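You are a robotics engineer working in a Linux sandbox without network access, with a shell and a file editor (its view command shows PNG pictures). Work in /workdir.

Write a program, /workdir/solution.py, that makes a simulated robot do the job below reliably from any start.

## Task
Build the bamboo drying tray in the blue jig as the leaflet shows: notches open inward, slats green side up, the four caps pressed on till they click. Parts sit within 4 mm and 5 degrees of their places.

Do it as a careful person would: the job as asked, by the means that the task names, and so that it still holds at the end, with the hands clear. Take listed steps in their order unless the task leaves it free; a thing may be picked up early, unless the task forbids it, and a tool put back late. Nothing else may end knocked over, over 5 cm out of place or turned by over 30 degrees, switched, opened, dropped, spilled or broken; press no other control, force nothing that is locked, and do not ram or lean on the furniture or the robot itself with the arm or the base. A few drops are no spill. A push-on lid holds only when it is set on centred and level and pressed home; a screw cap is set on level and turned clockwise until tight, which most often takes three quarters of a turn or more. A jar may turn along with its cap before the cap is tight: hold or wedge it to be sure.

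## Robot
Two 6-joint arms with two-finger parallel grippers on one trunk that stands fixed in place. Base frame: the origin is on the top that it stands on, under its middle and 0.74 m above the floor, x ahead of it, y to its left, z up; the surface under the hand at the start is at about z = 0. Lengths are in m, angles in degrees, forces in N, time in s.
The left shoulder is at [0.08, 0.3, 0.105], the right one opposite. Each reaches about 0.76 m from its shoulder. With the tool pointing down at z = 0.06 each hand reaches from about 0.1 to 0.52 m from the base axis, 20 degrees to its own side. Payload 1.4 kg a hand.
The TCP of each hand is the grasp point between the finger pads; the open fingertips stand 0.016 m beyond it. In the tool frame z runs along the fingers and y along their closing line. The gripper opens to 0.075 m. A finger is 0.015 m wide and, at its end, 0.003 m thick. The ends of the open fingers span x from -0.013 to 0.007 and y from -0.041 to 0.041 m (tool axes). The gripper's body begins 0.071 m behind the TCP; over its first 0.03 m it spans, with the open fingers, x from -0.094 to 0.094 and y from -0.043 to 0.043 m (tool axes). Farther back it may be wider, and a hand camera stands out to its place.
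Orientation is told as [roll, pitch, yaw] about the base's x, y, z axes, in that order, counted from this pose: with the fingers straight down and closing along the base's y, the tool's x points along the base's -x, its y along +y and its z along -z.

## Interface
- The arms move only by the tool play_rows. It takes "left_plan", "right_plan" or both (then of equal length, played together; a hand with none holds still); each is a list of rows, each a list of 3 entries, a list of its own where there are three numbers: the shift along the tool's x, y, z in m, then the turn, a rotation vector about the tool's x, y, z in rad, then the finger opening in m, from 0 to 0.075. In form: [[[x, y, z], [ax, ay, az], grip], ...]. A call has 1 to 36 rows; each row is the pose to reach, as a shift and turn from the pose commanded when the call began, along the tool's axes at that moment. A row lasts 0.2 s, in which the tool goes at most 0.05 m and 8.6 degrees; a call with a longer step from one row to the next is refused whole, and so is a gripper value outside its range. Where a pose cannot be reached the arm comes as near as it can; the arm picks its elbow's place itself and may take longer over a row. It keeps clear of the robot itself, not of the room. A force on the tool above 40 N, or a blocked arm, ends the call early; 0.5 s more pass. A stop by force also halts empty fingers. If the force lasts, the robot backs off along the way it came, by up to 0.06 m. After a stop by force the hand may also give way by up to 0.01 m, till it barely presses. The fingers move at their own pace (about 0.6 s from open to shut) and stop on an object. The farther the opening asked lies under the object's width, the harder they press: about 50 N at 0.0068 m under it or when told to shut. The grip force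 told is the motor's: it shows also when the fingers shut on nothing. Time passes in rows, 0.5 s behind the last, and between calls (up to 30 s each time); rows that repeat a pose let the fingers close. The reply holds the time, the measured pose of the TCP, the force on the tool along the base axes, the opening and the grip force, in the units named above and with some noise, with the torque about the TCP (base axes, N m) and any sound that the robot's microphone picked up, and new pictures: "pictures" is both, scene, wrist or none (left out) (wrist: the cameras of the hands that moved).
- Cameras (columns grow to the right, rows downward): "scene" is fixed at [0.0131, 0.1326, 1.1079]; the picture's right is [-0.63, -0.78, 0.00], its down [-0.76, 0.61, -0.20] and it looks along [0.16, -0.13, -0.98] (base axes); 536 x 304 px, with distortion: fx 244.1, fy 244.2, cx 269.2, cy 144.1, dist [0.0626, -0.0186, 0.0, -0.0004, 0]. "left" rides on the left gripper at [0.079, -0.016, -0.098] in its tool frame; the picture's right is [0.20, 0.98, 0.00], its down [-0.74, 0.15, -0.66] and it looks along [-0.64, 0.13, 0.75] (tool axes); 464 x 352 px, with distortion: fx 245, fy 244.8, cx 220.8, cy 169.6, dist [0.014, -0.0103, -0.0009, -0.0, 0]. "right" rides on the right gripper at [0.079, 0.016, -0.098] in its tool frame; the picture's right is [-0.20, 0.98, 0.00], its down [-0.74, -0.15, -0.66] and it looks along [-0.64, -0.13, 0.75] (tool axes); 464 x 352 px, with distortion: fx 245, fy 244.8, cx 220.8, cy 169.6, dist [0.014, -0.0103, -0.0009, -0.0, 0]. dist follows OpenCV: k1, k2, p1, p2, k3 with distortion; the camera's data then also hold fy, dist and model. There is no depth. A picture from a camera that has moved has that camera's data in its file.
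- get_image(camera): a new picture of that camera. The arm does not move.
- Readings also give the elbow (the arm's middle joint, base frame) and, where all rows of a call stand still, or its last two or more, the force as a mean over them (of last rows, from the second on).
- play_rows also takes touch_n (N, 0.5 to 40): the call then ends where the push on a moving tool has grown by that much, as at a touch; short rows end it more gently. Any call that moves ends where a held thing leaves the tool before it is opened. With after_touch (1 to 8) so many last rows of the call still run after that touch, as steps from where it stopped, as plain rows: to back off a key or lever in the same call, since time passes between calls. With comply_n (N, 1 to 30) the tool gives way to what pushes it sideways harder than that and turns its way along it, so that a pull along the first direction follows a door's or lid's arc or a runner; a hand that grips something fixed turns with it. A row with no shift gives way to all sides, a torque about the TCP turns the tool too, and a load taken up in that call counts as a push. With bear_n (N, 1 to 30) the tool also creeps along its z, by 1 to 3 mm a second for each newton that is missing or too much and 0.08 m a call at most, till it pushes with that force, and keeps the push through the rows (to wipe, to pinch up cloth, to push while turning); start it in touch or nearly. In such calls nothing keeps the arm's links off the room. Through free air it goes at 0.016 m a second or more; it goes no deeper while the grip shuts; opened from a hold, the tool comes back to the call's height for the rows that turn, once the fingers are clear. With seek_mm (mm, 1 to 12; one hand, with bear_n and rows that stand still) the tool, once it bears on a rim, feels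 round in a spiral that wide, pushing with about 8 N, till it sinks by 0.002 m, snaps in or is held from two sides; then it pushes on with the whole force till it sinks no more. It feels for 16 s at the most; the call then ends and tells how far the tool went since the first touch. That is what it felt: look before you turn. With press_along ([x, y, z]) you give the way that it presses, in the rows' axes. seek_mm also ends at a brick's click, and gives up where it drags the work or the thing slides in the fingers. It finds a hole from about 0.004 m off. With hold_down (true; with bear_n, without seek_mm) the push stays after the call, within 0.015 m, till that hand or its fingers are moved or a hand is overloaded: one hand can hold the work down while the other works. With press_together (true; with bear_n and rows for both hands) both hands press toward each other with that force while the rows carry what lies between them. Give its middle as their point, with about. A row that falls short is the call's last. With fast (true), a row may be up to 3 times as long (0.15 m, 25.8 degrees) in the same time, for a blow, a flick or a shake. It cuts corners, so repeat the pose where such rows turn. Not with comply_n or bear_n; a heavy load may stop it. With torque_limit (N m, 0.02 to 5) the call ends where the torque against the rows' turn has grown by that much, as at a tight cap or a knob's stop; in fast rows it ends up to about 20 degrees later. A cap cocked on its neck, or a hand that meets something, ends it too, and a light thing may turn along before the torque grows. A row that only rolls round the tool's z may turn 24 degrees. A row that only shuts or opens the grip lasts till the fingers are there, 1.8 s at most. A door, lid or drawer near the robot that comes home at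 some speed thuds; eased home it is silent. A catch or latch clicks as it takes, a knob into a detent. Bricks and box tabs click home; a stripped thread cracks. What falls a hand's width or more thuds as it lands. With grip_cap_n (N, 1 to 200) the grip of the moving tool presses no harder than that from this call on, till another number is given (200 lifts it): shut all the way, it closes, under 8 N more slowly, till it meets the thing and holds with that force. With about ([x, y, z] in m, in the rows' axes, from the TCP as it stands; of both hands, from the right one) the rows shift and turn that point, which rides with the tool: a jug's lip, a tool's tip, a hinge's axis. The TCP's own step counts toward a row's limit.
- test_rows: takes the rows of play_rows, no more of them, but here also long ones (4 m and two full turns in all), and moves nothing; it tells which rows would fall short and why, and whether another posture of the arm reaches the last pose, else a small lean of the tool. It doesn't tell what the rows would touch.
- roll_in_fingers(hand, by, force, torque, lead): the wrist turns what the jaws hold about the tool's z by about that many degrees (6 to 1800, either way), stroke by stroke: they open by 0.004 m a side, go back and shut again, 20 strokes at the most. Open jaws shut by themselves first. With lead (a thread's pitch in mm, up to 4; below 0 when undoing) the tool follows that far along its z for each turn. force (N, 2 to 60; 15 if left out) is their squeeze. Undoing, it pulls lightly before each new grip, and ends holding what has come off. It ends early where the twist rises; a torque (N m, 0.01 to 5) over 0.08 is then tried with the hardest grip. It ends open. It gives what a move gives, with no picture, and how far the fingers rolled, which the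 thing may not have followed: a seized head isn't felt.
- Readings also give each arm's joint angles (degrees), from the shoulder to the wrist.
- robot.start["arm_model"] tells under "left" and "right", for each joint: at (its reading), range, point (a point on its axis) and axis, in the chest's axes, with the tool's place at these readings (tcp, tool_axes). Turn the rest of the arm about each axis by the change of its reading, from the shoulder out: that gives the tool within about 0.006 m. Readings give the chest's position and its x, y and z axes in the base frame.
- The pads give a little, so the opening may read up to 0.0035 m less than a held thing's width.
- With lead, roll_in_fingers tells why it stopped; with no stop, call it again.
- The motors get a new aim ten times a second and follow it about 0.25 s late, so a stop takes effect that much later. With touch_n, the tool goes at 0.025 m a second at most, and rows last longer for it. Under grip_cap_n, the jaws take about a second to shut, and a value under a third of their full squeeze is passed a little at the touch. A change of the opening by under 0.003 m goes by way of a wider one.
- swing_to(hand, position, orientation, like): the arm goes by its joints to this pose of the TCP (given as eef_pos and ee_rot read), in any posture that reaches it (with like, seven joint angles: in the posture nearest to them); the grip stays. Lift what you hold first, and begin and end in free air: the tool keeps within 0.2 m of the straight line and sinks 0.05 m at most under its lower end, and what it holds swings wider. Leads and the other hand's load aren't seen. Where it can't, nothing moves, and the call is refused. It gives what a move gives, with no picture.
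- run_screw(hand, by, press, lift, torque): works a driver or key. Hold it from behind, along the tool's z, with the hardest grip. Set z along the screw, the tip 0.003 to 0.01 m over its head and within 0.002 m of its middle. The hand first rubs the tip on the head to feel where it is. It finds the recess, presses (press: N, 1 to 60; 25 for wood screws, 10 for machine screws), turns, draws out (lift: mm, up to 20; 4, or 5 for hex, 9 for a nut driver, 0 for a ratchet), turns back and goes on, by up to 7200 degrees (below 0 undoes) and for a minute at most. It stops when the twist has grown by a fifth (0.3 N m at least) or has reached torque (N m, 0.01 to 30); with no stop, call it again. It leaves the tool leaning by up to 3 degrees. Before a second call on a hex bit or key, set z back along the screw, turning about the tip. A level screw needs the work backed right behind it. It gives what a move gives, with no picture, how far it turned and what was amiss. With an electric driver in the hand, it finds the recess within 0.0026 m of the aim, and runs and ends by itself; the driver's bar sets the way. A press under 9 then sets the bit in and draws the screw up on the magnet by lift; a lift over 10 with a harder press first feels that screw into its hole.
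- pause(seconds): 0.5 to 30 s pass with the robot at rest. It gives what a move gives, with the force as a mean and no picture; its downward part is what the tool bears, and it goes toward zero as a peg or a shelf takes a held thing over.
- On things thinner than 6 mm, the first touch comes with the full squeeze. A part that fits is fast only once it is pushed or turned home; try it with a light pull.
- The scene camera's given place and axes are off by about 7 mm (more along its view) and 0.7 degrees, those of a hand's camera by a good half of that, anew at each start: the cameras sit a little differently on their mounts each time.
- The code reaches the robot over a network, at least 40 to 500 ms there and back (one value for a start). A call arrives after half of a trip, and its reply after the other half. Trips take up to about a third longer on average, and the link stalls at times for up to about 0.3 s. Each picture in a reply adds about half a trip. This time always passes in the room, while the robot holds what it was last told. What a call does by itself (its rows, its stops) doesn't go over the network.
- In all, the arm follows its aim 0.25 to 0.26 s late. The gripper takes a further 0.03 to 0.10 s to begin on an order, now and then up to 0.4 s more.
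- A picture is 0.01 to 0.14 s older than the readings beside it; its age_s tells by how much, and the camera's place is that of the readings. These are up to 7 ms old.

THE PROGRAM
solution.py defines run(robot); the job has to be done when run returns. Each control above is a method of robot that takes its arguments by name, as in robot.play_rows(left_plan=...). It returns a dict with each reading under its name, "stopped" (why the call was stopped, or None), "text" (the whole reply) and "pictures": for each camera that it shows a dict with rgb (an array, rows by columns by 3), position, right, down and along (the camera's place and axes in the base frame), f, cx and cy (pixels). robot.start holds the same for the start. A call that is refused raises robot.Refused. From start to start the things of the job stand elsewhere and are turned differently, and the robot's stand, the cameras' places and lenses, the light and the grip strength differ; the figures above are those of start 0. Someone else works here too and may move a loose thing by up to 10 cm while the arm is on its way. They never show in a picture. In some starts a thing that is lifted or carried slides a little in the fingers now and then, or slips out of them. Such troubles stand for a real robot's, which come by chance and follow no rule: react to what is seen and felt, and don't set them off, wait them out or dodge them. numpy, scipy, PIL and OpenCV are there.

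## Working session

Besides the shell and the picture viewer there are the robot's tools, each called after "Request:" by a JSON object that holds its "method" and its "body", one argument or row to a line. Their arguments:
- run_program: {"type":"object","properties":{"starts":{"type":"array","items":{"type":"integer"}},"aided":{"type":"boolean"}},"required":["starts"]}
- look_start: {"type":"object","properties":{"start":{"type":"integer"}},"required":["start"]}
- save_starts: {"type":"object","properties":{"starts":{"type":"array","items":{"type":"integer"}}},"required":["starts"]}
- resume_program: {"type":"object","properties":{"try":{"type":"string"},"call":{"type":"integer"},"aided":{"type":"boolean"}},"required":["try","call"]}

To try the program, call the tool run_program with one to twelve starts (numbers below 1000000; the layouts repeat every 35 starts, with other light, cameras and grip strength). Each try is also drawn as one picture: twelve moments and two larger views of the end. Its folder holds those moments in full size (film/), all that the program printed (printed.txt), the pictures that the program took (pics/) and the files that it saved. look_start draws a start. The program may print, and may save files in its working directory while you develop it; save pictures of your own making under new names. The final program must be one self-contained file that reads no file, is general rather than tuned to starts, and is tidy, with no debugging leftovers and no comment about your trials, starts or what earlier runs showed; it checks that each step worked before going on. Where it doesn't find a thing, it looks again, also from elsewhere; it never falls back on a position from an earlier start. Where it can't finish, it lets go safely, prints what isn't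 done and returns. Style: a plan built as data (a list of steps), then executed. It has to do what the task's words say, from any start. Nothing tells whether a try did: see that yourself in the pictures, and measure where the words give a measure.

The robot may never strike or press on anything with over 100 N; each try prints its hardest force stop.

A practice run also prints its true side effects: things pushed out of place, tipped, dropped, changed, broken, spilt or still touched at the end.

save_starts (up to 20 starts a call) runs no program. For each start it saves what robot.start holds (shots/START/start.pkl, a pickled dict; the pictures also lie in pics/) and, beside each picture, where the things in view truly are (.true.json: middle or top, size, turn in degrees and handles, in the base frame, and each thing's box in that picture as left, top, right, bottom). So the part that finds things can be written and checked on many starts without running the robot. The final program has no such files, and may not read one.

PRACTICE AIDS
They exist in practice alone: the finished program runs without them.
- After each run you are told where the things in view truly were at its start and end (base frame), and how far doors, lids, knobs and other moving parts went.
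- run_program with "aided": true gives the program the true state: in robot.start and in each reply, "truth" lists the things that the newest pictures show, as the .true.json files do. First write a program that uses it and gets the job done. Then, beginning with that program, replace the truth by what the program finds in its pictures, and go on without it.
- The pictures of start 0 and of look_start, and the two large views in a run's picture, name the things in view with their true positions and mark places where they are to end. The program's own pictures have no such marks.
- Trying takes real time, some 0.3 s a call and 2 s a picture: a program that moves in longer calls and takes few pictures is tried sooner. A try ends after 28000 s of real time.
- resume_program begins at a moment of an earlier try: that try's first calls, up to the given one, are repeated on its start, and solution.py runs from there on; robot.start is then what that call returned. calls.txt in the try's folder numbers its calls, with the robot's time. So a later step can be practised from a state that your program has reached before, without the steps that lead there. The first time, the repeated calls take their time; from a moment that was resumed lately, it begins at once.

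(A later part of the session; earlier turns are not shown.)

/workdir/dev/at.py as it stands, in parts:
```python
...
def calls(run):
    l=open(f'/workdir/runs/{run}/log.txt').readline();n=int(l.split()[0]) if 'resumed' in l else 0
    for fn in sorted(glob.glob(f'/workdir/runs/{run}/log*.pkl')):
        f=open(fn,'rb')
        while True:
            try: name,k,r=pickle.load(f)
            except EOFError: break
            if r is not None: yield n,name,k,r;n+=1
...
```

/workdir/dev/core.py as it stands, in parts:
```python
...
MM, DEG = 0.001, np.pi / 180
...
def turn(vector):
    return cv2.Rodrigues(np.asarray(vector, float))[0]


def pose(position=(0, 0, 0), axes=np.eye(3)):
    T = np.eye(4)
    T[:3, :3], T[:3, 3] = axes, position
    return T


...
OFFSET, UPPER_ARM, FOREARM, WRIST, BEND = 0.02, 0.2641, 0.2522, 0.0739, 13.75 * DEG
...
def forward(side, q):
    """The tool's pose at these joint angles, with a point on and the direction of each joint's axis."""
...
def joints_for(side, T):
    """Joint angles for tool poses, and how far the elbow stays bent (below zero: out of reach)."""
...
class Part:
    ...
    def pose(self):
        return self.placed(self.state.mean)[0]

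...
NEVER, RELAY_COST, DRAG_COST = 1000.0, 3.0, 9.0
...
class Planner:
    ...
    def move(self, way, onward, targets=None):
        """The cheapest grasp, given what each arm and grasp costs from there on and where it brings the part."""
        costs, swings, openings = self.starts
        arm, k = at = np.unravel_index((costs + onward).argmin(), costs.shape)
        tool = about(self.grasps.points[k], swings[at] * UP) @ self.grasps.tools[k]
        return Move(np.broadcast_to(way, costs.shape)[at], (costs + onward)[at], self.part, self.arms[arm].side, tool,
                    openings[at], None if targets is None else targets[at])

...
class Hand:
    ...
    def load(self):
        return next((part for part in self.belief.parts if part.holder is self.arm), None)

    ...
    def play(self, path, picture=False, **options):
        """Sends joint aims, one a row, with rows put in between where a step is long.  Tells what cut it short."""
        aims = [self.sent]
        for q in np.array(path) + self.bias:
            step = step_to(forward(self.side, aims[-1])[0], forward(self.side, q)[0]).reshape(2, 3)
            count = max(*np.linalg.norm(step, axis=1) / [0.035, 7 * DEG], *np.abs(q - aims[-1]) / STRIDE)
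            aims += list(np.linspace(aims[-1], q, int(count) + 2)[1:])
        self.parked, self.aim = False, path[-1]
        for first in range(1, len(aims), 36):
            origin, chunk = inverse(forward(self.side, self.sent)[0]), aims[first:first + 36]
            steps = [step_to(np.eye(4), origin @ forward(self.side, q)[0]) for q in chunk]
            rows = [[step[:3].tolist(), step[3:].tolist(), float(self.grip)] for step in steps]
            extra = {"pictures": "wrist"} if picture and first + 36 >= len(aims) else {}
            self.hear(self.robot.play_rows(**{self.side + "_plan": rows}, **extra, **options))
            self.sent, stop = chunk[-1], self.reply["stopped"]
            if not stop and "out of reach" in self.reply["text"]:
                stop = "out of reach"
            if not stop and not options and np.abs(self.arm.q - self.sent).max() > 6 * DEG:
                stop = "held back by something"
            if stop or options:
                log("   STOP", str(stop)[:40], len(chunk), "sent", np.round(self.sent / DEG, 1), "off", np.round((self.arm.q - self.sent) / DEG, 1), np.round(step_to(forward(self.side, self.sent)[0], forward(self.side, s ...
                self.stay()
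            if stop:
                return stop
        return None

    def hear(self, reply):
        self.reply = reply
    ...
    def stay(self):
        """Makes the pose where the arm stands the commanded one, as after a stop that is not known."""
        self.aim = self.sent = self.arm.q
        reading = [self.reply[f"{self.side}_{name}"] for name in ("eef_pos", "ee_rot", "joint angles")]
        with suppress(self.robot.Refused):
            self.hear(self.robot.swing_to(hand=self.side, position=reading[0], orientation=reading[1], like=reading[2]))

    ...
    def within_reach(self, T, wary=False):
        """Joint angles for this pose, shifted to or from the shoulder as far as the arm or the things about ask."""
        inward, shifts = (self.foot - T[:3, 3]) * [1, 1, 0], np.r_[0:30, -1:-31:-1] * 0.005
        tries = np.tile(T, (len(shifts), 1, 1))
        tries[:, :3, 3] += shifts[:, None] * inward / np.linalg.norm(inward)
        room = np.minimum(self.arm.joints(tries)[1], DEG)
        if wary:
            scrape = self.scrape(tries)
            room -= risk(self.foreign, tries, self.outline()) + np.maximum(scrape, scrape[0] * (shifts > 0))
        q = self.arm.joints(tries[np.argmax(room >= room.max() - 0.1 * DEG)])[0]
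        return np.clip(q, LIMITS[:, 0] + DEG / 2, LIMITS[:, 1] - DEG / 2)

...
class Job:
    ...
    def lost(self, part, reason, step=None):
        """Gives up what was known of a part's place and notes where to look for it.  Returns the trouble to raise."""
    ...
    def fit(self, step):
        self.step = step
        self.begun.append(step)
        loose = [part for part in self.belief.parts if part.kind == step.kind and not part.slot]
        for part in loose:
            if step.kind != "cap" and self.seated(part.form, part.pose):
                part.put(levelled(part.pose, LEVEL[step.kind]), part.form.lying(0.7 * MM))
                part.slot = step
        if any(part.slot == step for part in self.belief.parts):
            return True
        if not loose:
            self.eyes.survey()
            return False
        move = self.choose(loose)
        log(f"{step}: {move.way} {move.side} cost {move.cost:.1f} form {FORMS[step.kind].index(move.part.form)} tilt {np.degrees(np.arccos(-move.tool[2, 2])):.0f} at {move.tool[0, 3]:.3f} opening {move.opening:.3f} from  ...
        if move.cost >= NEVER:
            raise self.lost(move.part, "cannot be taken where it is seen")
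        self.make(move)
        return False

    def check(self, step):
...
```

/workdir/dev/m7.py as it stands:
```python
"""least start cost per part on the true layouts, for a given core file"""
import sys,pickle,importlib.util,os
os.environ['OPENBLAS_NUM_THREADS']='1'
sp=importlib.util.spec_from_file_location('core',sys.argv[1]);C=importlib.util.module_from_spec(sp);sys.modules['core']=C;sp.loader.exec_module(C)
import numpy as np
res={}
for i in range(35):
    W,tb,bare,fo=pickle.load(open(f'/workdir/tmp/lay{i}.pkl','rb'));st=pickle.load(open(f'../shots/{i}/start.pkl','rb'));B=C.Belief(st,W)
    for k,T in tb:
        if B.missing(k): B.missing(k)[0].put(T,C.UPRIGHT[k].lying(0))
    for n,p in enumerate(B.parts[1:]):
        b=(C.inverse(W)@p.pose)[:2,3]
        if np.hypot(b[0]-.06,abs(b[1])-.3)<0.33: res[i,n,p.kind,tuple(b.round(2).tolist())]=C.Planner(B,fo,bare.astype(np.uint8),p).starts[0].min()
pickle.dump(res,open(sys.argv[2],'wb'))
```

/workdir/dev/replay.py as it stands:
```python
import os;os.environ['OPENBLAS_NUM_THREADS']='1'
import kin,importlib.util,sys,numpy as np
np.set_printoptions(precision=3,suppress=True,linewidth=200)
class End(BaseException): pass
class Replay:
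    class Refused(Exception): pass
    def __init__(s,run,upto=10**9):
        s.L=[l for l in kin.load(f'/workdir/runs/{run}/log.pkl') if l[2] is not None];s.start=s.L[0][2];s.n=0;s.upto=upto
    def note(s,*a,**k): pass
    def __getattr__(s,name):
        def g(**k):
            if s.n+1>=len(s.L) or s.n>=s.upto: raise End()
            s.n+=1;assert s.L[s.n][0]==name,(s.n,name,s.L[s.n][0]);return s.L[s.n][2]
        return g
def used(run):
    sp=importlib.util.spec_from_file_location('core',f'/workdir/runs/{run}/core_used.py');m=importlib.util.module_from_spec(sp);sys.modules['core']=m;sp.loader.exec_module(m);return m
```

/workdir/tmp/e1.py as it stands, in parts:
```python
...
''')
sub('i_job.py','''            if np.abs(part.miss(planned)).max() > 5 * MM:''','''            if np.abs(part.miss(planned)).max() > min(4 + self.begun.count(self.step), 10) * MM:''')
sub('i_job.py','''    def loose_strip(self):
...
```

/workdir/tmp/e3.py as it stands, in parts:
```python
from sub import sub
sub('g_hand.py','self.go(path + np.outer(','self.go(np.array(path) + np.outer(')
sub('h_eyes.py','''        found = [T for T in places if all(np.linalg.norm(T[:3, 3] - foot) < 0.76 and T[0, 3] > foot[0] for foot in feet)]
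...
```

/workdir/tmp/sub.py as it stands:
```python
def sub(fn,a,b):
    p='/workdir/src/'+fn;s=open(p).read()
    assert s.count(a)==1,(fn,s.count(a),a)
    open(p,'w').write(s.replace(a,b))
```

View /workdir/runs/022_start111/film.png

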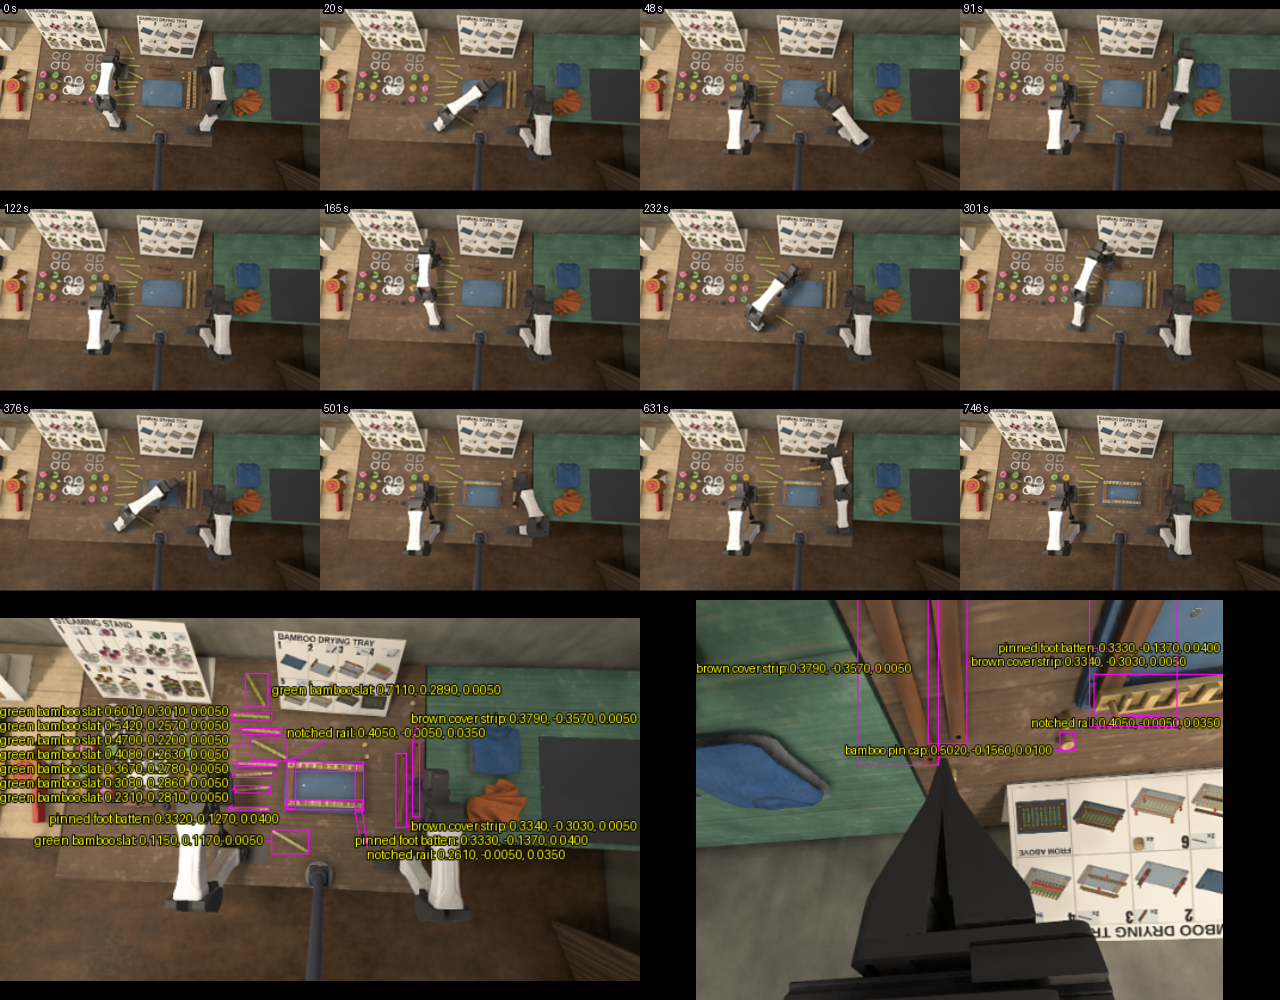

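```bash
cd /workdir/dev; cat > e2.py <<'E'
import glob,pickle,sys,numpy as np,os
from at import calls
import core as C
from scipy.spatial.transform import Rotation as Ro
def errs(run):
    cmd={}
    for n,name,k,r in calls(run):
        q={s:np.radians(np.array(r[s+'_joint angles'])[[0,1,3,4,5,6]]*[1,1,1,1,-1,1]+[0,0,0,0,90,0]) for s in('left','right') if s+'_joint angles' in r}
        if not cmd: cmd={s:C.forward(s,q[s])[0] for s in q};last=q;continue
        if name=='swing_to': cmd[k['hand']]=C.forward(k['hand'],last[k['hand']])[0]
        if name=='play_rows':
            s='left' if 'left_plan' in k else 'right';path=[cmd[s]@C.pose(a,C.turn(b)) for a,b,_ in k[s+'_plan']];cmd[s]=path[-1]
            qc=C.joints_for(s,np.array(path))[0]
            if not r['stopped'] and 'bear_n' not in k: yield n,s,np.degrees(qc),np.degrees(q[s]-qc[-1]),r[s+'_wrist_force'],r[s+'_moment']
        if q: last=q
if __name__=='__main__':
    out=[]
    for d in sorted(glob.glob('/workdir/runs/01[79]_*')+glob.glob('/workdir/runs/022*')):
        run=os.path.basename(d)
        if glob.glob(d+'/log*.pkl'): out+=[(run,*e) for e in errs(run)]
    pickle.dump(out,open('/workdir/tmp/e2.pkl','wb'))
    for e in out:
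        if np.abs(e[4]).max()>3.5: print(e[0],e[1],e[2][0],e[3][-1].round(),e[4].round(1),e[5],e[6])
E
grep -n -A6 "def read" ../src/d_belief.py; python3 e2.py | cut -c1-170 > ../tmp/e2.txt; wc -l ../tmp/e2.txt; cut -d' ' -f1 ../tmp/e2.txt | uniq -c | paste -sd' '; grep 022_ ../tmp/e2.txt
```

```text
44:    def read(self, reply):
45-        self.reply, self.opening = reply, reply[self.side + "_gripper_width"]
46-        q = joints_for(self.side, tool_reading(reply, self.side))[0]
47-        travel, self.q, state = np.abs(q - self.q), q, self.state
48-        kept = np.exp(-travel / (1.5 * DEG))
49-        state.mean[self.play] *= kept
50-        state.cov[self.play] *= kept[:, None]
3295 ../tmp/e2.txt
    164 017_start35      35 017_start38     158 017_start40      61 017_start43     109 017_start45     250 017_start48     217 017_start54      47 017_start55     133 017_start60     251 017_start62     220 019_start36     152 019_start39     241 019_start40     111 019_start42     166 019_start44      23 019_start46     159 019_start49      86 019_start52     336 019_start57     142 019_start59      83 019_start66      96 019_start69      55 022_start111
022_start111 5 l [-52.  27.  75.  78.   0. -31.] [104.    0.6  -3.1   1.1  -0.8  61.9] [-0.1, -0.2, 0.7] [0.01, -0.03, -0.03]
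022_start111 6 l [-17.  17.  73.  80. -13.  68.] [ 3.430e+01  1.000e-01 -4.000e-01 -4.000e-01  2.610e+01 -1.355e+02] [-1.3, 0.2, -1.4] [0.04, -0.01, 0.03]
022_start111 7 l [-41. -11. 104.  69.   1.  -2.] [83.6  1.1 -1.3 -0.3 -1.4  4.9] [2.7, -0.3, 1.0] [-0.05, -0.01, -0.03]
022_start111 23 l [-94. -23. 127.  73.   1.  91.] [ 188.     1.3   -1.8   -0.4   -1.5 -181. ] [0.1, -0.6, 2.2] [0.03, 0.06, 0.02]
022_start111 24 l [-81. -13. 120.  70.   1. -28.] [162.1   1.3  -2.1  -0.2  -1.5  56.3] [0.0, -1.6, 2.0] [0.0, 0.01, 0.0]
022_start111 25 l [-71.  32.  54.  79.  -7.  34.] [143.1   1.6  -4.6   1.7  14.8 -68.2] [-0.5, 1.4, 0.3] [0.05, -0.04, 0.02]
022_start111 26 l [-31.  33.  51.  80.  -7.  35.] [ 63.    0.   -1.1  -0.   14.9 -68.8] [-5.2, 3.2, -3.4] [-0.04, -0.07, -0.04]
022_start111 27 l [ -7.  10.  97.  69.   2. -62.] [ 15.9   0.5  -0.7   0.4  -3.  124.4] [3.5, -0.3, 0.2] [0.03, -0.02, -0.04]
022_start111 28 l [ -0.  43.  48.  68.  13. -34.] [  1.   -0.1  -1.3   1.1 -26.1  68.8] [-2.1, -0.2, 1.2] [-0.01, 0.0, -0.01]
022_start111 29 l [ 4. 40. 54. 82.  2. 65.] [-6.400e+00  6.000e-01  3.000e-01  1.000e-01 -3.100e+00 -1.291e+02] [6.7, 1.0, 1.5] [-0.06, 0.03, 0.01]
022_start111 30 l [ 20. -21. 125.  72.   2.  92.] [ -36.9   -0.2    0.2    0.4   -3.5 -182.4] [2.1, -1.0, 1.0] [0.01, 0.04, 0.05]
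022_start111 31 l [ 20. -21. 125.  72.   2.  92.] [ -36.9   -0.2    0.3    0.4   -3.5 -182.4] [1.7, 0.3, 1.9] [0.0, 0.0, 0.03]
022_start111 32 l [ 45. -15. 121.  70.   2. -58.] [-88.4  -0.6   0.8   0.7  -3.5 116.3] [1.8, 0.6, 0.6] [-0.02, 0.0, -0.01]
022_start111 33 l [-26.  41.  51.  72. -13.  48.] [ 53.5   0.4  -1.9   0.3  25.3 -93.9] [-9.1, 4.9, -4.9] [-0.01, -0.07, 0.03]
022_start111 34 l [-30.  48.  50.  67. -16.  56.] [  61.2    2.1   -3.5    1.5   31.4 -111.3] [6.5, -3.4, 1.7] [0.06, 0.07, 0.03]
022_start111 35 l [-31.  48.  56.  61. -16.  56.] [  62.2    1.2   -2.1    0.6   32.1 -111.7] [-1.0, 1.0, -1.3] [0.0, 0.0, -0.02]
022_start111 36 l [-31.  48.  59.  58. -16.  56.] [  61.9    0.9   -2.1    0.5   32.1 -111.7] [0.9, -0.3, -0.1] [0.0, 0.03, -0.02]
022_start111 37 l [-31.  48.  59.  58. -16.  56.] [  61.8    0.8   -2.4    1.    32.1 -111.7] [-3.6, 2.2, -0.1] [-0.01, -0.01, 0.03]
022_start111 38 l [-31.  48.  53.  64. -16.  56.] [  61.8    0.8   -2.6    0.9   32.2 -111.8] [-5.3, 2.7, -1.6] [-0.02, -0.04, -0.01]
022_start111 39 l [-35.  15.  89.  53.  -2.   9.] [ 70.    1.5  -1.9   1.    5.1 -16.8] [4.7, -1.1, 1.0] [0.04, 0.1, -0.07]
022_start111 40 l [-40.  -4. 124.  40.  13. -38.] [ 80.6   0.1  -1.6   0.9 -26.3  78.4] [0.2, 0.3, 1.7] [0.05, 0.05, -0.02]
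022_start111 41 l [-40.  -3. 126.  38.  14. -38.] [ 80.6   0.8  -1.4   0.6 -27.   78.4] [1.2, -0.3, -0.7] [-0.01, 0.03, 0.02]
022_start111 42 l [-40.  -2. 128.  34.  14. -38.] [ 80.7   0.5  -1.4   0.5 -26.9  78.1] [-1.6, 1.5, 0.2] [0.0, 0.02, 0.06]
022_start111 43 l [-40.  -2. 128.  34.  14. -38.] [ 80.7   0.5  -1.4   0.5 -26.9  78.1] [-1.1, 1.3, 0.6] [0.0, -0.02, -0.03]
022_start111 44 l [-40.  -4. 124.  41.  13. -38.] [ 80.5   1.2  -1.    0.3 -26.8  78. ] [-0.9, -0.3, -1.5] [0.0, -0.02, 0.01]
022_start111 45 l [-40.  -6. 112.  54.  13. -38.] [ 80.1   1.2  -0.6  -0.5 -26.8  77.7] [-0.3, -0.3, -1.5] [-0.03, -0.01, 0.05]
022_start111 46 l [ -34.    8.   99.   75.   21. -108.] [ 6.86e+01  2.00e-01 -1.70e+00  9.00e-01 -4.10e+01  2.17e+02] [-0.2, -0.2, 2.3] [0.05, -0.01, -0.05]
022_start111 54 l [-19.  41.  51.  69. -31.  64.] [  37.6    0.3   -0.9   -0.6   61.4 -125.9] [-7.5, 2.4, -4.3] [0.0, -0.06, 0.04]
022_start111 55 l [-21.  59.  33.  71. -33.  68.] [  41.5    1.6   -3.6    1.    65.3 -135.5] [-9.1, 3.3, -3.4] [0.01, -0.07, 0.0]
022_start111 56 l [-21.  57.  42.  63. -33.  68.] [  42.7    1.8   -1.8    0.2   66.3 -134.9] [6.6, -2.4, 1.0] [0.02, 0.07, 0.01]
022_start111 57 l [-22.  58.  34.  70. -33.  67.] [  44.9    2.9   -2.9    0.5   66.2 -133.3] [12.4, -3.0, 1.8] [0.02, 0.05, 0.02]
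022_start111 58 l [-22.  59.  38.  66. -33.  67.] [  45.2    1.5   -3.     0.4   66.  -133.5] [-4.2, 1.6, -0.4] [0.01, -0.08, 0.0]
022_start111 59 l [-22.  58.  43.  62. -33.  67.] [ 4.530e+01  1.400e+00 -2.500e+00 -1.000e-01  6.660e+01 -1.333e+02] [3.9, -1.3, -0.2] [0.01, 0.01, -0.01]
022_start111 60 l [-22.  58.  43.  62. -33.  67.] [ 4.530e+01  1.300e+00 -2.300e+00  1.000e-01  6.670e+01 -1.331e+02] [3.4, -0.8, 1.5] [0.09, 0.13, -0.01]
022_start111 61 l [-22.  60.  35.  68. -33.  67.] [ 4.500e+01  9.000e-01 -1.800e+00 -1.000e-01  6.700e+01 -1.328e+02] [-10.2, 2.6, -3.6] [-0.02, -0.04, -0.01]
022_start111 62 l [-50.  26.  78.  36.   8. -11.] [ 99.7   2.3  -2.4   1.  -15.4  22.5] [-3.0, 5.5, -3.9] [-0.03, -0.13, -0.05]
022_start111 63 l [-68.  42.  66.  54.  34. -65.] [136.4   2.8  -4.4   2.  -66.6 130.7] [1.0, -4.2, -1.1] [-0.01, 0.07, -0.03]
022_start111 64 l [-69.  42.  68.  52.  34. -65.] [137.3   2.4  -4.5   2.2 -67.4 131. ] [0.1, -0.8, -0.4] [0.01, 0.01, 0.01]
022_start111 65 l [-69.  42.  68.  52.  35. -65.] [137.4   2.3  -4.3   1.8 -68.3 131.3] [0.7, -3.7, 0.1] [0.02, 0.04, 0.04]
022_start111 66 l [-69.  42.  70.  50.  35. -65.] [137.7   1.9  -4.5   2.2 -68.7 131.3] [1.1, -6.0, 0.5] [0.09, -0.03, 0.1]
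022_start111 67 l [-69.  42.  70.  50.  35. -65.] [137.7   2.   -4.5   2.3 -68.7 131.3] [0.5, -1.6, 0.2] [0.01, -0.01, 0.0]
022_start111 68 l [-69.  41.  65.  56.  35. -65.] [137.6   2.6  -4.6   2.2 -69.1 131.1] [-0.7, 2.9, -2.0] [-0.04, -0.06, 0.0]
022_start111 69 l [-69.  43.  49.  70.  35. -65.] [137.3   2.9  -6.6   2.8 -69.1 130.9] [-2.5, 5.6, -3.1] [-0.06, -0.04, -0.05]
022_start111 70 l [-55.  40.  53.  66. -10.  35.] [109.4   1.8  -5.2   2.2  20.2 -68.2] [-0.9, 0.6, -0.2] [0.03, -0.02, 0.07]
022_start111 71 l [-52.  26.  76.  74.   2. -31.] [104.4   2.5  -3.2   0.9  -3.2  62.5] [2.7, -4.6, 1.6] [0.02, 0.02, -0.02]
022_start111 72 l [-47.   8.  99.  68.   2.  63.] [  94.1    1.7   -2.     0.3   -2.9 -124.8] [2.0, -1.7, 1.5] [0.02, 0.05, -0.02]
022_start111 104 r [24. 49. 36. 85.  1.  7.] [-0.1  0.8 -0.4 -7.7  0.2 -0.5] [2.5, 0.6, -1.2] [0.35, -0.77, 0.04]
022_start111 106 r [14. 59. 30. 85.  2. 95.] [ -0.   -1.4   2.6 -10.7  -0.2  -0.4] [-11.0, -3.1, -5.7] [0.25, -1.04, 0.01]
022_start111 110 r [ 10.  60.  28.  86. -18.  91.] [  0.1  -1.2   1.2 -14.8   0.2   0.1] [-14.2, -4.1, -6.9] [0.3, -1.63, 0.02]
022_start111 116 r [ 23.  62.  28.  80.  17. 105.] [ -0.1  -0.4   0.9 -10.6  -0.4   0. ] [-25.6, -9.8, -9.8] [0.5, -1.24, 0.03]
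022_start111 124 r [ 22.  45.  47.  87. -12. -73.] [ 0.3 -0.9  0.8 -6.2  0.4  0. ] [3.9, 3.0, 0.5] [0.27, -0.47, -0.06]
022_start111 125 r [ 21.  61.  30.  86. -13. -77.] [  0.2  -0.7   1.  -13.    0.5   0.2] [-13.5, -6.3, -6.7] [0.57, -1.38, 0.0]
022_start111 127 r [ 20.  60.  28.  86.   1. -78.] [  0.3  -0.9   0.4 -14.7  -0.5   0.4] [-14.5, -5.2, -8.6] [0.54, -1.65, -0.05]
022_start111 129 r [11. 37. 60. 87.  9. 55.] [ 0.3  0.3  0.6 -4.9 -0.5 -0.1] [-11.5, -1.4, -6.5] [0.07, -0.62, 0.03]
022_start111 135 r [ 4. 29. 73. 87.  3. 10.] [-0.   0.6  1.2 -3.8 -0.3  0.4] [-4.8, -0.6, -3.7] [0.09, -0.44, 0.0]
```

```bash
cd /workdir; python3 - <<'E'
import cv2,numpy as np
a=cv2.imread('runs/020_start111/film/08_511s.png')[40:300,260:480];b=cv2.imread('runs/020_start111/film/06_287s.png')[40:300,260:480]
c=cv2.imread('runs/020_start111/film/09_645s.png')[40:300,260:480]
cv2.imwrite('tmp/a.png',cv2.resize(np.hstack([a,b,c]),None,fx=2.4,fy=2.4,interpolation=cv2.INTER_CUBIC))
E
cd dev; sed -i "s/^        q={s:np.radians.*$/        q={s:C.joints_for(s,C.tool_reading(r,s))[0] for s in('left','right') if s+'_eef_pos' in r}/" e2.py; python3 e2.py | cut -c1-150 > ../tmp/e2.txt; wc -l ../tmp/e2.txt; cut -d' ' -f1 ../tmp/e2.txt | uniq -c | paste -sd' '; python3 - <<'E'
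import pickle,numpy as np
o=pickle.load(open('/workdir/tmp/e2.pkl','rb'))
from collections import defaultdict
d=defaultdict(list)
for run,n,s,qc,e,F,M in o:
    if qc[-1][3]>80: d[run,s].append((e[3],qc[-1][2],qc[-1][3]))
for k,v in d.items():
    v=np.array(v);i=v[:,0].argmin()
    if v[i,0]<-1.5: print(k,len(v),'worst',v[i].round(1),'max reached',(v[:,2]+v[:,0]).max().round(1))
print(len(d))
E
```

```text
51 ../tmp/e2.txt
      2 017_start35       1 017_start45       9 017_start48       1 017_start54       1 017_start55       2 017_start62       1 019_start36       1 019_start40       1 019_start49       3 019_start52      20 019_start57       9 022_start111
('017_start45', 'right') 12 worst [-2.8 50.5 86.2] max reached 83.4
('017_start48', 'right') 28 worst [-7.1 33.2 86. ] max reached 83.7
('017_start54', 'left') 22 worst [-2.3 24.4 86.1] max reached 85.9
('017_start62', 'left') 8 worst [-5.4 27.9 82.2] max reached 84.2
('017_start62', 'right') 7 worst [-1.5 51.4 83.4] max reached 82.4
('019_start52', 'left') 7 worst [-4.7 24.8 80.3] max reached 85.2
('022_start111', 'right') 9 worst [-14.7  28.5  86.3] max reached 83.5
46
```

View /workdir/tmp/a.png

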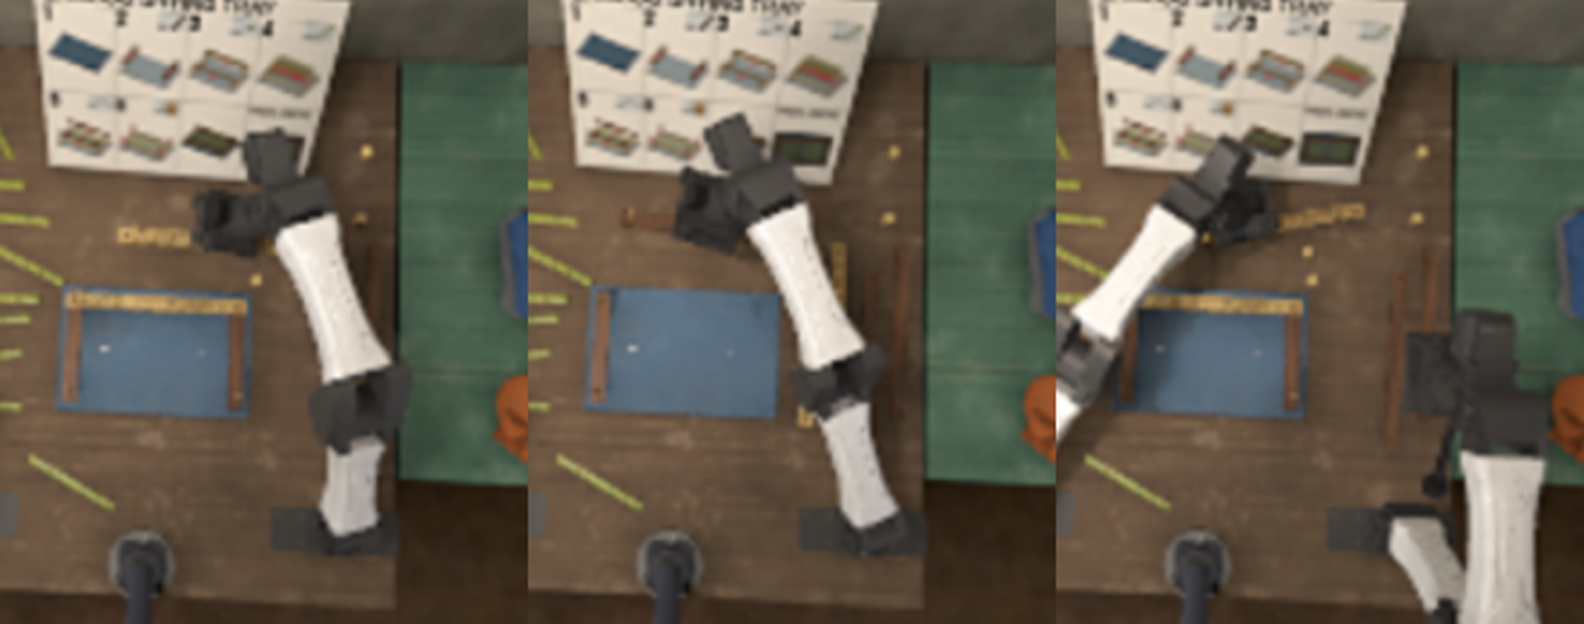

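```bash
cd /workdir; sed -n 1,100p src/d_belief.py; python3 - <<'E'
import pickle,numpy as np
o=pickle.load(open('/workdir/tmp/e2.pkl','rb'))
for run,n,s,qc,e,F,M in o:
    if np.abs(e).max()>3.5 and '022' not in run and (run!='019_start57' or n%4==0): print(run[4:],n,s[0],qc[-1].round().astype(int),e.round(1),np.round(M,1))
E
```

```text
# ---------------------------------------------------------------- what is known: arms and parts in one filter

def tool_reading(reply, side):
    axes = Rotation.from_euler("xyz", reply[side + "_ee_rot"], degrees=True).as_matrix() @ TOOL_DOWN
    return pose(reply[side + "_eef_pos"], axes)


class Filter:
    def __init__(self):
        self.mean, self.cov = np.zeros(0), np.zeros((0, 0))

    def add(self, cov, mean=0.0):
        at = np.arange(len(cov)) + len(self.mean)
        self.mean, self.cov = np.r_[self.mean, np.zeros(len(cov)) + mean], block_diag(self.cov, cov)
        return at

    def loosen(self, at, cov):
        self.cov[np.ix_(at, at)] += cov

    def reset(self, at, cov):
        self.mean[at] = self.cov[at] = self.cov[:, at] = 0
        self.loosen(at, cov)


class ArmModel:
    """Where an arm's tool and camera truly are, given its readings."""
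    PLAY = 0.11 * DEG

    def __init__(self, state, start, side, base):
        self.state, self.side, self.anchor = state, side, base
        self.reply, self.opening = start, start[side + "_gripper_width"]
        self.q = joints_for(side, tool_reading(start, side))[0]
        self.mount = inverse(tool_reading(start, side)) @ Picture(start["pictures"][side]).pose
        # The joints' zero errors are largely made up for in the usual posture.
        T, points, axes = forward(side, np.array([0, 25, 77, 78, 0, 0]) * DEG)
        tied = np.eye(12)
        tied[:3, 6:] = -base[:3, :3] @ np.cross(axes, T[:3, 3] - points).T
        doubt = spread(np.array([15, 15, 4]) * MM, np.array([0.5, 0.7, 1.5, 0.6, 0.8, 0.8, 2.7, 2.7, 2.2]) * DEG)
        self.base, self.zeros = np.split(state.add(tied @ doubt @ tied.T), 2)
        self.sag = state.add(spread(np.array([0, 1, 1, 2, 2, 0]) * DEG), np.array([0, 1, 1, 3.5, 1.5, 0]) * DEG)
        self.play = state.add(spread([self.PLAY] * 6))
        self.seat = state.add(spread([4 * MM] * 3, [0.45 * DEG] * 3))

    def read(self, reply):
        self.reply, self.opening = reply, reply[self.side + "_gripper_width"]
        q = joints_for(self.side, tool_reading(reply, self.side))[0]
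        travel, self.q, state = np.abs(q - self.q), q, self.state
        kept = np.exp(-travel / (1.5 * DEG))
        state.mean[self.play] *= kept
        state.cov[self.play] *= kept[:, None]
        state.cov[:, self.play] *= kept
        state.loosen(self.play, np.diag(self.PLAY ** 2 * (1 - kept ** 2)))
        state.loosen(self.zeros, np.diag((0.03 * DEG) ** 2 * travel))

    def levers(self, q):
        T, points, axes = forward(self.side, q)
        return -np.cross(axes, apply(T, [[0.035, 0, -0.11]]) - points)[:, 2]

    def joint_errors(self, q, x):
        return x[self.zeros] + x[self.play] + x[self.sag] * self.levers(q)

    def base_pose(self):
        return nudged(self.anchor, self.state.mean[self.base])

    def tool(self, x=None):
        """The tool's pose, and its twist for a change of each entry of the state."""
        x = self.state.mean if x is None else x
        base = nudged(self.anchor, x[self.base])
        T, points, axes = forward(self.side, self.q + self.joint_errors(self.q, x))
        axes = axes @ base[:3, :3].T
        screws, change = np.c_[np.cross(apply(base, points), axes), axes].T, np.zeros((6, len(x)))
        change[:, self.base], change[:, self.sag] = twists(base[:3, 3]), screws * self.levers(self.q)
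        change[:, self.zeros] = change[:, self.play] = screws
        return base @ T, change

    def camera(self, x):
        tool, change = self.tool(x)
        T = tool @ nudged(self.mount, x[self.seat])
        change[:, self.seat] = twists(T[:3, 3], tool[:3, :3])
        return T, change

    def joints(self, T):
        """The joint readings that put the tool at these poses, and the least room left to any limit."""
        T = inverse(self.base_pose()) @ T
        q, bent = joints_for(self.side, T)
        q = q - (self.joint_errors(q, self.state.mean) if q.ndim == 1 else self.state.mean[self.zeros])
        room = np.minimum(np.minimum(q - LIMITS[:, 0], LIMITS[:, 1] - q).min(-1), 4 * body_gap(self.side, q, T))
        return q, np.minimum(room, np.minimum(bent, q[..., 2] - BEND) - 10 * DEG)

    def tool_at(self, q):
        return self.base_pose() @ forward(self.side, q + self.joint_errors(q, self.state.mean))[0]

    def bodies(self, tool):
        jaws = [tool @ pose((0, s * self.opening / 2, 0)) for s in (1, -1)]
        return [*zip(FINGERS[self.side], jaws), (PALM, tool)]


class Part:
    """A part's pose: in the jig's frame, or in the tool's frame while a hand holds it."""

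start35 432 l [-21  -4 154 -67 -87  94] [-0.3 -2.3 -1.4  7.9  0.3  5. ] [-0. -0.  0.]
start35 433 l [-25 -14 161 -62 -83  96] [-0.3 -1.  -0.8  4.7 -0.   2.3] [-0.  0.  0.]
start45 242 l [ -9  64  25  70 -26  47] [ 0.2 -2.8  3.5 -1.9  0.3 -0.2] [ 0. -0. -0.]
start48 409 r [ 17  58  31  84  21 -82] [ 0.  -0.8  0.7 -5.1 -0.2  0.2] [ 0.2 -0.6  0. ]
start48 410 r [ 17  48  40  85  21 -83] [ 0.2  1.2 -1.4 -4.  -0.3  0.4] [ 0.2 -0.5 -0. ]
start48 437 r [ 18  57  32  83  21 -83] [ 0.1 -1.3  1.2 -4.2 -0.3  0.1] [ 0.1 -0.4  0. ]
start48 438 r [ 17  47  40  85  21 -83] [ 0.1  1.  -1.1 -3.6 -0.3  0.3] [ 0.1 -0.4 -0. ]
start48 500 r [20 59 33 86 36 84] [ 0.2  0.2  0.7 -7.1 -0.1  0.2] [ 0.2 -0.6 -0. ]
start48 510 r [ 28  51  36  85  38 -86] [ 0.2  0.7  0.2 -4.9 -0.3  0.5] [ 0.2 -0.5 -0. ]
start48 519 r [ 28  61  29  84  38 -87] [-0.1 -0.1 -0.3 -7.1 -0.2 -0.3] [ 0.4 -0.8  0. ]
start48 525 r [21 41 51 87  8 51] [ 0.3  0.3 -0.1 -3.8 -0.3 -0.2] [ 0.1 -0.4  0. ]
start48 540 r [ 24  50  36  85  21 -75] [-0.   0.6 -0.4 -4.1 -0.1  0.3] [ 0.2 -0.4 -0. ]
start54 224 l [-62  57  24  86  26 -61] [ 0.  -2.5  3.9 -2.3 -0.1  0.2] [-0. -0.  0.]
start55 230 r [ 14  58  28  70  43 -58] [ 0.2 -2.6  4.1 -2.5 -0.4  0.4] [-0.  -0.  -0.1]
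start62 233 l [ -6  61  28  82  27 -79] [-0.   0.7 -2.9 -5.4 -0.5  0.3] [-0.1 -0.8  0. ]
start62 234 l [ -6  61  28  82  27 -79] [ 0.   1.1 -3.5 -5.  -0.5  0.1] [-0.1 -0.8  0. ]
start36 274 l [-21  58  45  44  13 -19] [-0.4 -3.6 -0.7  2.   1.6  0.1] [ 0.1 -0.3  0.1]
start40 417 l [-65  40  61  49  34 -48] [ 40.2 -47.2  43.2   3.7 -23.4  29.4] [ 0.   0.1 -0.1]
start49 393 l [-61  52  40  55  30 -41] [ 33.8 -51.   58.2  -5.3 -19.5  22.2] [ 0.   0.1 -0.1]
start52 289 l [-19  61  27  81 -26  77] [ 0.  -2.5  3.6 -4.1  0.5 -0.2] [-0.  -0.3  0. ]
start52 294 l [-19  64  25  80 -26  77] [-0.2 -2.6  3.5 -4.7  0.  -0. ] [-0.2 -0.3 -0. ]
start52 326 l [-103  -24  145   55    0   48] [-0.9 -2.6 -7.4 11.6 -1.8 -1.5] [0.8 0.1 0.1]
start57 220 l [-46  24  87  65  12 -46] [ 6.3 -3.1 -1.5  1.7 25.2  4.8] [0.1 0.  0.1]
start57 224 l [-47  24  89  64  11 -47] [ 7.1 -3.3 -1.8  1.3 27.5  5.1] [ 0.  -0.1  0.1]
start57 228 l [-47  24  89  64  12 -48] [ 6.7 -2.2 -1.2 -1.9 26.6  3.8] [ 0.3 -0.1  0.1]
start57 232 l [-48  23  95  59  14 -48] [ 7.9 -1.  -1.8 -3.9 25.6  4. ] [0.2 0.2 0. ]
start57 236 l [-48  24  89  66  12 -48] [ 6.6 -1.9 -2.  -2.5 26.5  3. ] [ 0.3 -0.3  0.1]
```

```bash
cd /workdir/tmp; cp ../dev/core.py core_before.py; python3 - <<'E'
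from sub import sub
sub('d_belief.py','''class Filter:
''','''def strain(q):
    """How far the wrist is bent, less what the elbow's bend makes up for; some arms cannot follow where it is high."""
    return q[..., 3] - q[..., 2] / 2


class Filter:
''')
sub('d_belief.py','''    PLAY = 0.11 * DEG
''','''    PLAY, MOST_STRAIN = 0.11 * DEG, 73 * DEG
''')
sub('d_belief.py','''        self.state, self.side, self.anchor = state, side, base
''','''        self.state, self.side, self.anchor, self.most_strain = state, side, base, self.MOST_STRAIN
''')
sub('d_belief.py','''        return q, np.minimum(room, np.minimum(bent, q[..., 2] - BEND) - 10 * DEG)
''','''        elbow = np.minimum(bent, q[..., 2] - BEND) - 10 * DEG
        return q, np.minimum.reduce([room, elbow, self.most_strain - strain(q)])
''')
sub('g_hand.py','''                self.stay()
            if stop:
                return stop
''','''                self.stay()
            if stop:
                if strain(self.arm.q) > 50 * DEG:
                    self.arm.most_strain = min(self.arm.most_strain, strain(self.arm.q) - DEG)
                return stop
''')
sub('g_hand.py','''np.r_[0:30, -1:-31:-1] * 0.005
''','''np.r_[0:30:0.5, 30:150:3, -5:-155:-5] * MM
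''')
sub('i_job.py','''        if move.cost >= NEVER:
            raise self.lost(move.part, "cannot be taken where it is seen")
''','''        if move.cost >= NEVER:
            for arm in self.belief.arms.values():
                arm.most_strain += 3 * DEG
            raise self.lost(move.part, "cannot be taken where it is seen")
''')
E
cd ..; python3 dev/make.py; sed 's/MOST_STRAIN = 0.11 \* DEG, 73/MOST_STRAIN = 0.11 * DEG, 54/' dev/core.py > tmp/core_54.py; cd dev; (python3 m7.py ../tmp/core_before.py ../tmp/ma.pkl; python3 m7.py core.py ../tmp/mb.pkl) & python3 m7.py ../tmp/core_54.py ../tmp/mc.pkl; wait; python3 - <<'E'
import pickle,numpy as np
a,b,c=(pickle.load(open(f'/workdir/tmp/m{x}.pkl','rb')) for x in 'abc')
print(len(a))
for k in a:
    if b[k]-a[k]>0.5 or c[k]-a[k]>1: print(k,round(a[k],1),round(b[k],1),round(c[k],1))
E
```

```text
231
```

```bash
cd /workdir/dev; sed -i 's/<0.33: res/>0.40: res/' m7.py; (python3 m7.py ../tmp/core_before.py ../tmp/ma.pkl; python3 m7.py core.py ../tmp/mb.pkl) & python3 m7.py ../tmp/core_54.py ../tmp/mc.pkl; wait; python3 - <<'E'
import pickle,numpy as np
a,b,c=(pickle.load(open(f'/workdir/tmp/m{x}.pkl','rb')) for x in 'abc')
print(len(a))
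for k in a:
    if b[k]-a[k]>0.3 or c[k]-a[k]>1.5 or a[k]>7: print(k,round(a[k],1),round(b[k],1),round(c[k],1))
E
```

```text
302
(7, 12, 'slat', (0.63, 0.27)) 1.7 1.7 3.5
(11, 12, 'slat', (0.73, -0.04)) 1000.0 1000.0 1000.0
(16, 1, 'batten', (0.55, -0.08)) 1.5 1.5 3.4
(17, 11, 'slat', (0.56, 0.09)) 1.6 1.6 3.4
(22, 8, 'slat', (0.44, 0.05)) 1000.0 1000.0 1000.0
```

```bash
cd /workdir; for d in runs/017_* runs/019_*; do s=${d##*start}; echo "$d L$((s%35)) notdone=$(grep -c 'Not done' $d/printed.txt) troubles=$(grep -c 'While' $d/printed.txt) drags=$(grep -c 'jig: drag' $d/log.txt) $(tail -1 $d/printed.txt | cut -c1-60)"; done; grep -h "jig: \(drag\|lay\)" runs/019_start46/log.txt runs/019_start57/log.txt | cut -c1-170
```

```text
runs/017_start35 L0 notdone=0 troubles=9 drags=0 END calls 473 sim 2818.1 real 4601 cpu 732
runs/017_start38 L3 notdone=2 troubles=13 drags=1 END calls 632 sim 2720.4 real 4057 cpu 180
runs/017_start40 L5 notdone=24 troubles=26 drags=0 END calls 211 sim 943.9 real 1007 cpu 91
runs/017_start43 L8 notdone=2 troubles=12 drags=0 END calls 548 sim 2215.3 real 3492 cpu 184
runs/017_start45 L10 notdone=2 troubles=13 drags=4 END calls 675 sim 2714.1 real 3995 cpu 193
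runs/017_start48 L13 notdone=2 troubles=13 drags=0 END calls 620 sim 2646.6 real 3852 cpu 216
runs/017_start54 L19 notdone=2 troubles=9 drags=0 END calls 638 sim 2649.2 real 3740 cpu 211
runs/017_start55 L20 notdone=2 troubles=11 drags=0 END calls 576 sim 2335.2 real 3427 cpu 113
runs/017_start60 L25 notdone=2 troubles=5 drags=0 END calls 486 sim 1958.1 real 3150 cpu 95
runs/017_start62 L27 notdone=0 troubles=7 drags=0 END calls 440 sim 1984.7 real 2661 cpu 111
runs/019_start36 L1 notdone=0 troubles=7 drags=0 END calls 435 sim 1920.5 real 2989 cpu 122
runs/019_start39 L4 notdone=0 troubles=9 drags=0 END calls 400 sim 1713.4 real 2728 cpu 105
runs/019_start40 L5 notdone=0 troubles=6 drags=0 END calls 488 sim 2025.0 real 3284 cpu 125
runs/019_start42 L7 notdone=0 troubles=5 drags=0 END calls 490 sim 2224.1 real 3272 cpu 132
runs/019_start44 L9 notdone=0 troubles=4 drags=0 END calls 379 sim 1748.7 real 2675 cpu 118
runs/019_start46 L11 notdone=0 troubles=9 drags=1 END calls 534 sim 2432.3 real 3497 cpu 211
runs/019_start49 L14 notdone=0 troubles=3 drags=0 END calls 467 sim 1904.0 real 3181 cpu 113
runs/019_start52 L17 notdone=0 troubles=16 drags=0 END calls 639 sim 2778.8 real 4157 cpu 264
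runs/019_start57 L22 notdone=12 troubles=28 drags=0 END calls 442 sim 1905.3 real 2783 cpu 186
runs/019_start59 L24 notdone=0 troubles=3 drags=0 END calls 427 sim 1881.6 real 3030 cpu 144
runs/019_start66 L31 notdone=0 troubles=1 drags=0 END calls 419 sim 1811.3 real 3008 cpu 139
runs/019_start69 L34 notdone=0 troubles=0 drags=0 END calls 407 sim 1825.1 real 2873 cpu 135
 220    982  1281| fit the slat at x = +0.000, y = +0.108 of the jig: lay left cost 14.9 form 0 tilt 51 at 0.073 opening 0.033 from [ 0.395  0.266 -0.   ]
 404   1836  2843| fit the cap at x = -0.072, y = +0.132 of the jig: drag right cost 4.3 form 1 tilt 10 at -0.001 opening 0.000 from [0.118 0.004 0.   ]
 420   1929  2974| fit the cap at x = -0.072, y = +0.132 of the jig: lay right cost 4.1 form 1 tilt 0 at 0.001 opening 0.031 from [0.118 0.005 0.   ]
```

```bash
cd /workdir; rm dev/cfg.json; cd dev; time python3 fake.py 6 2>&1 | tail -3 | cut -c1-200; df -h /workdir | tail -1
```

```text
351 20 82 |   bear 8 [-0.  0.  3.] lean [0. 0.] [ 71.1 132.3  77.9] True
353 20 82 |    settle [ 0.  0. -0. -0. -0. -0.] [ 0.1 -0.   0.1]
calls 354 pics 223 simtime 1508.7999999999988 cpu 81.71156144142151
/dev/vda        252G   12G   70G  15% /
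real	1m22.752s
user	1m21.909s
sys	0m2.765s
```

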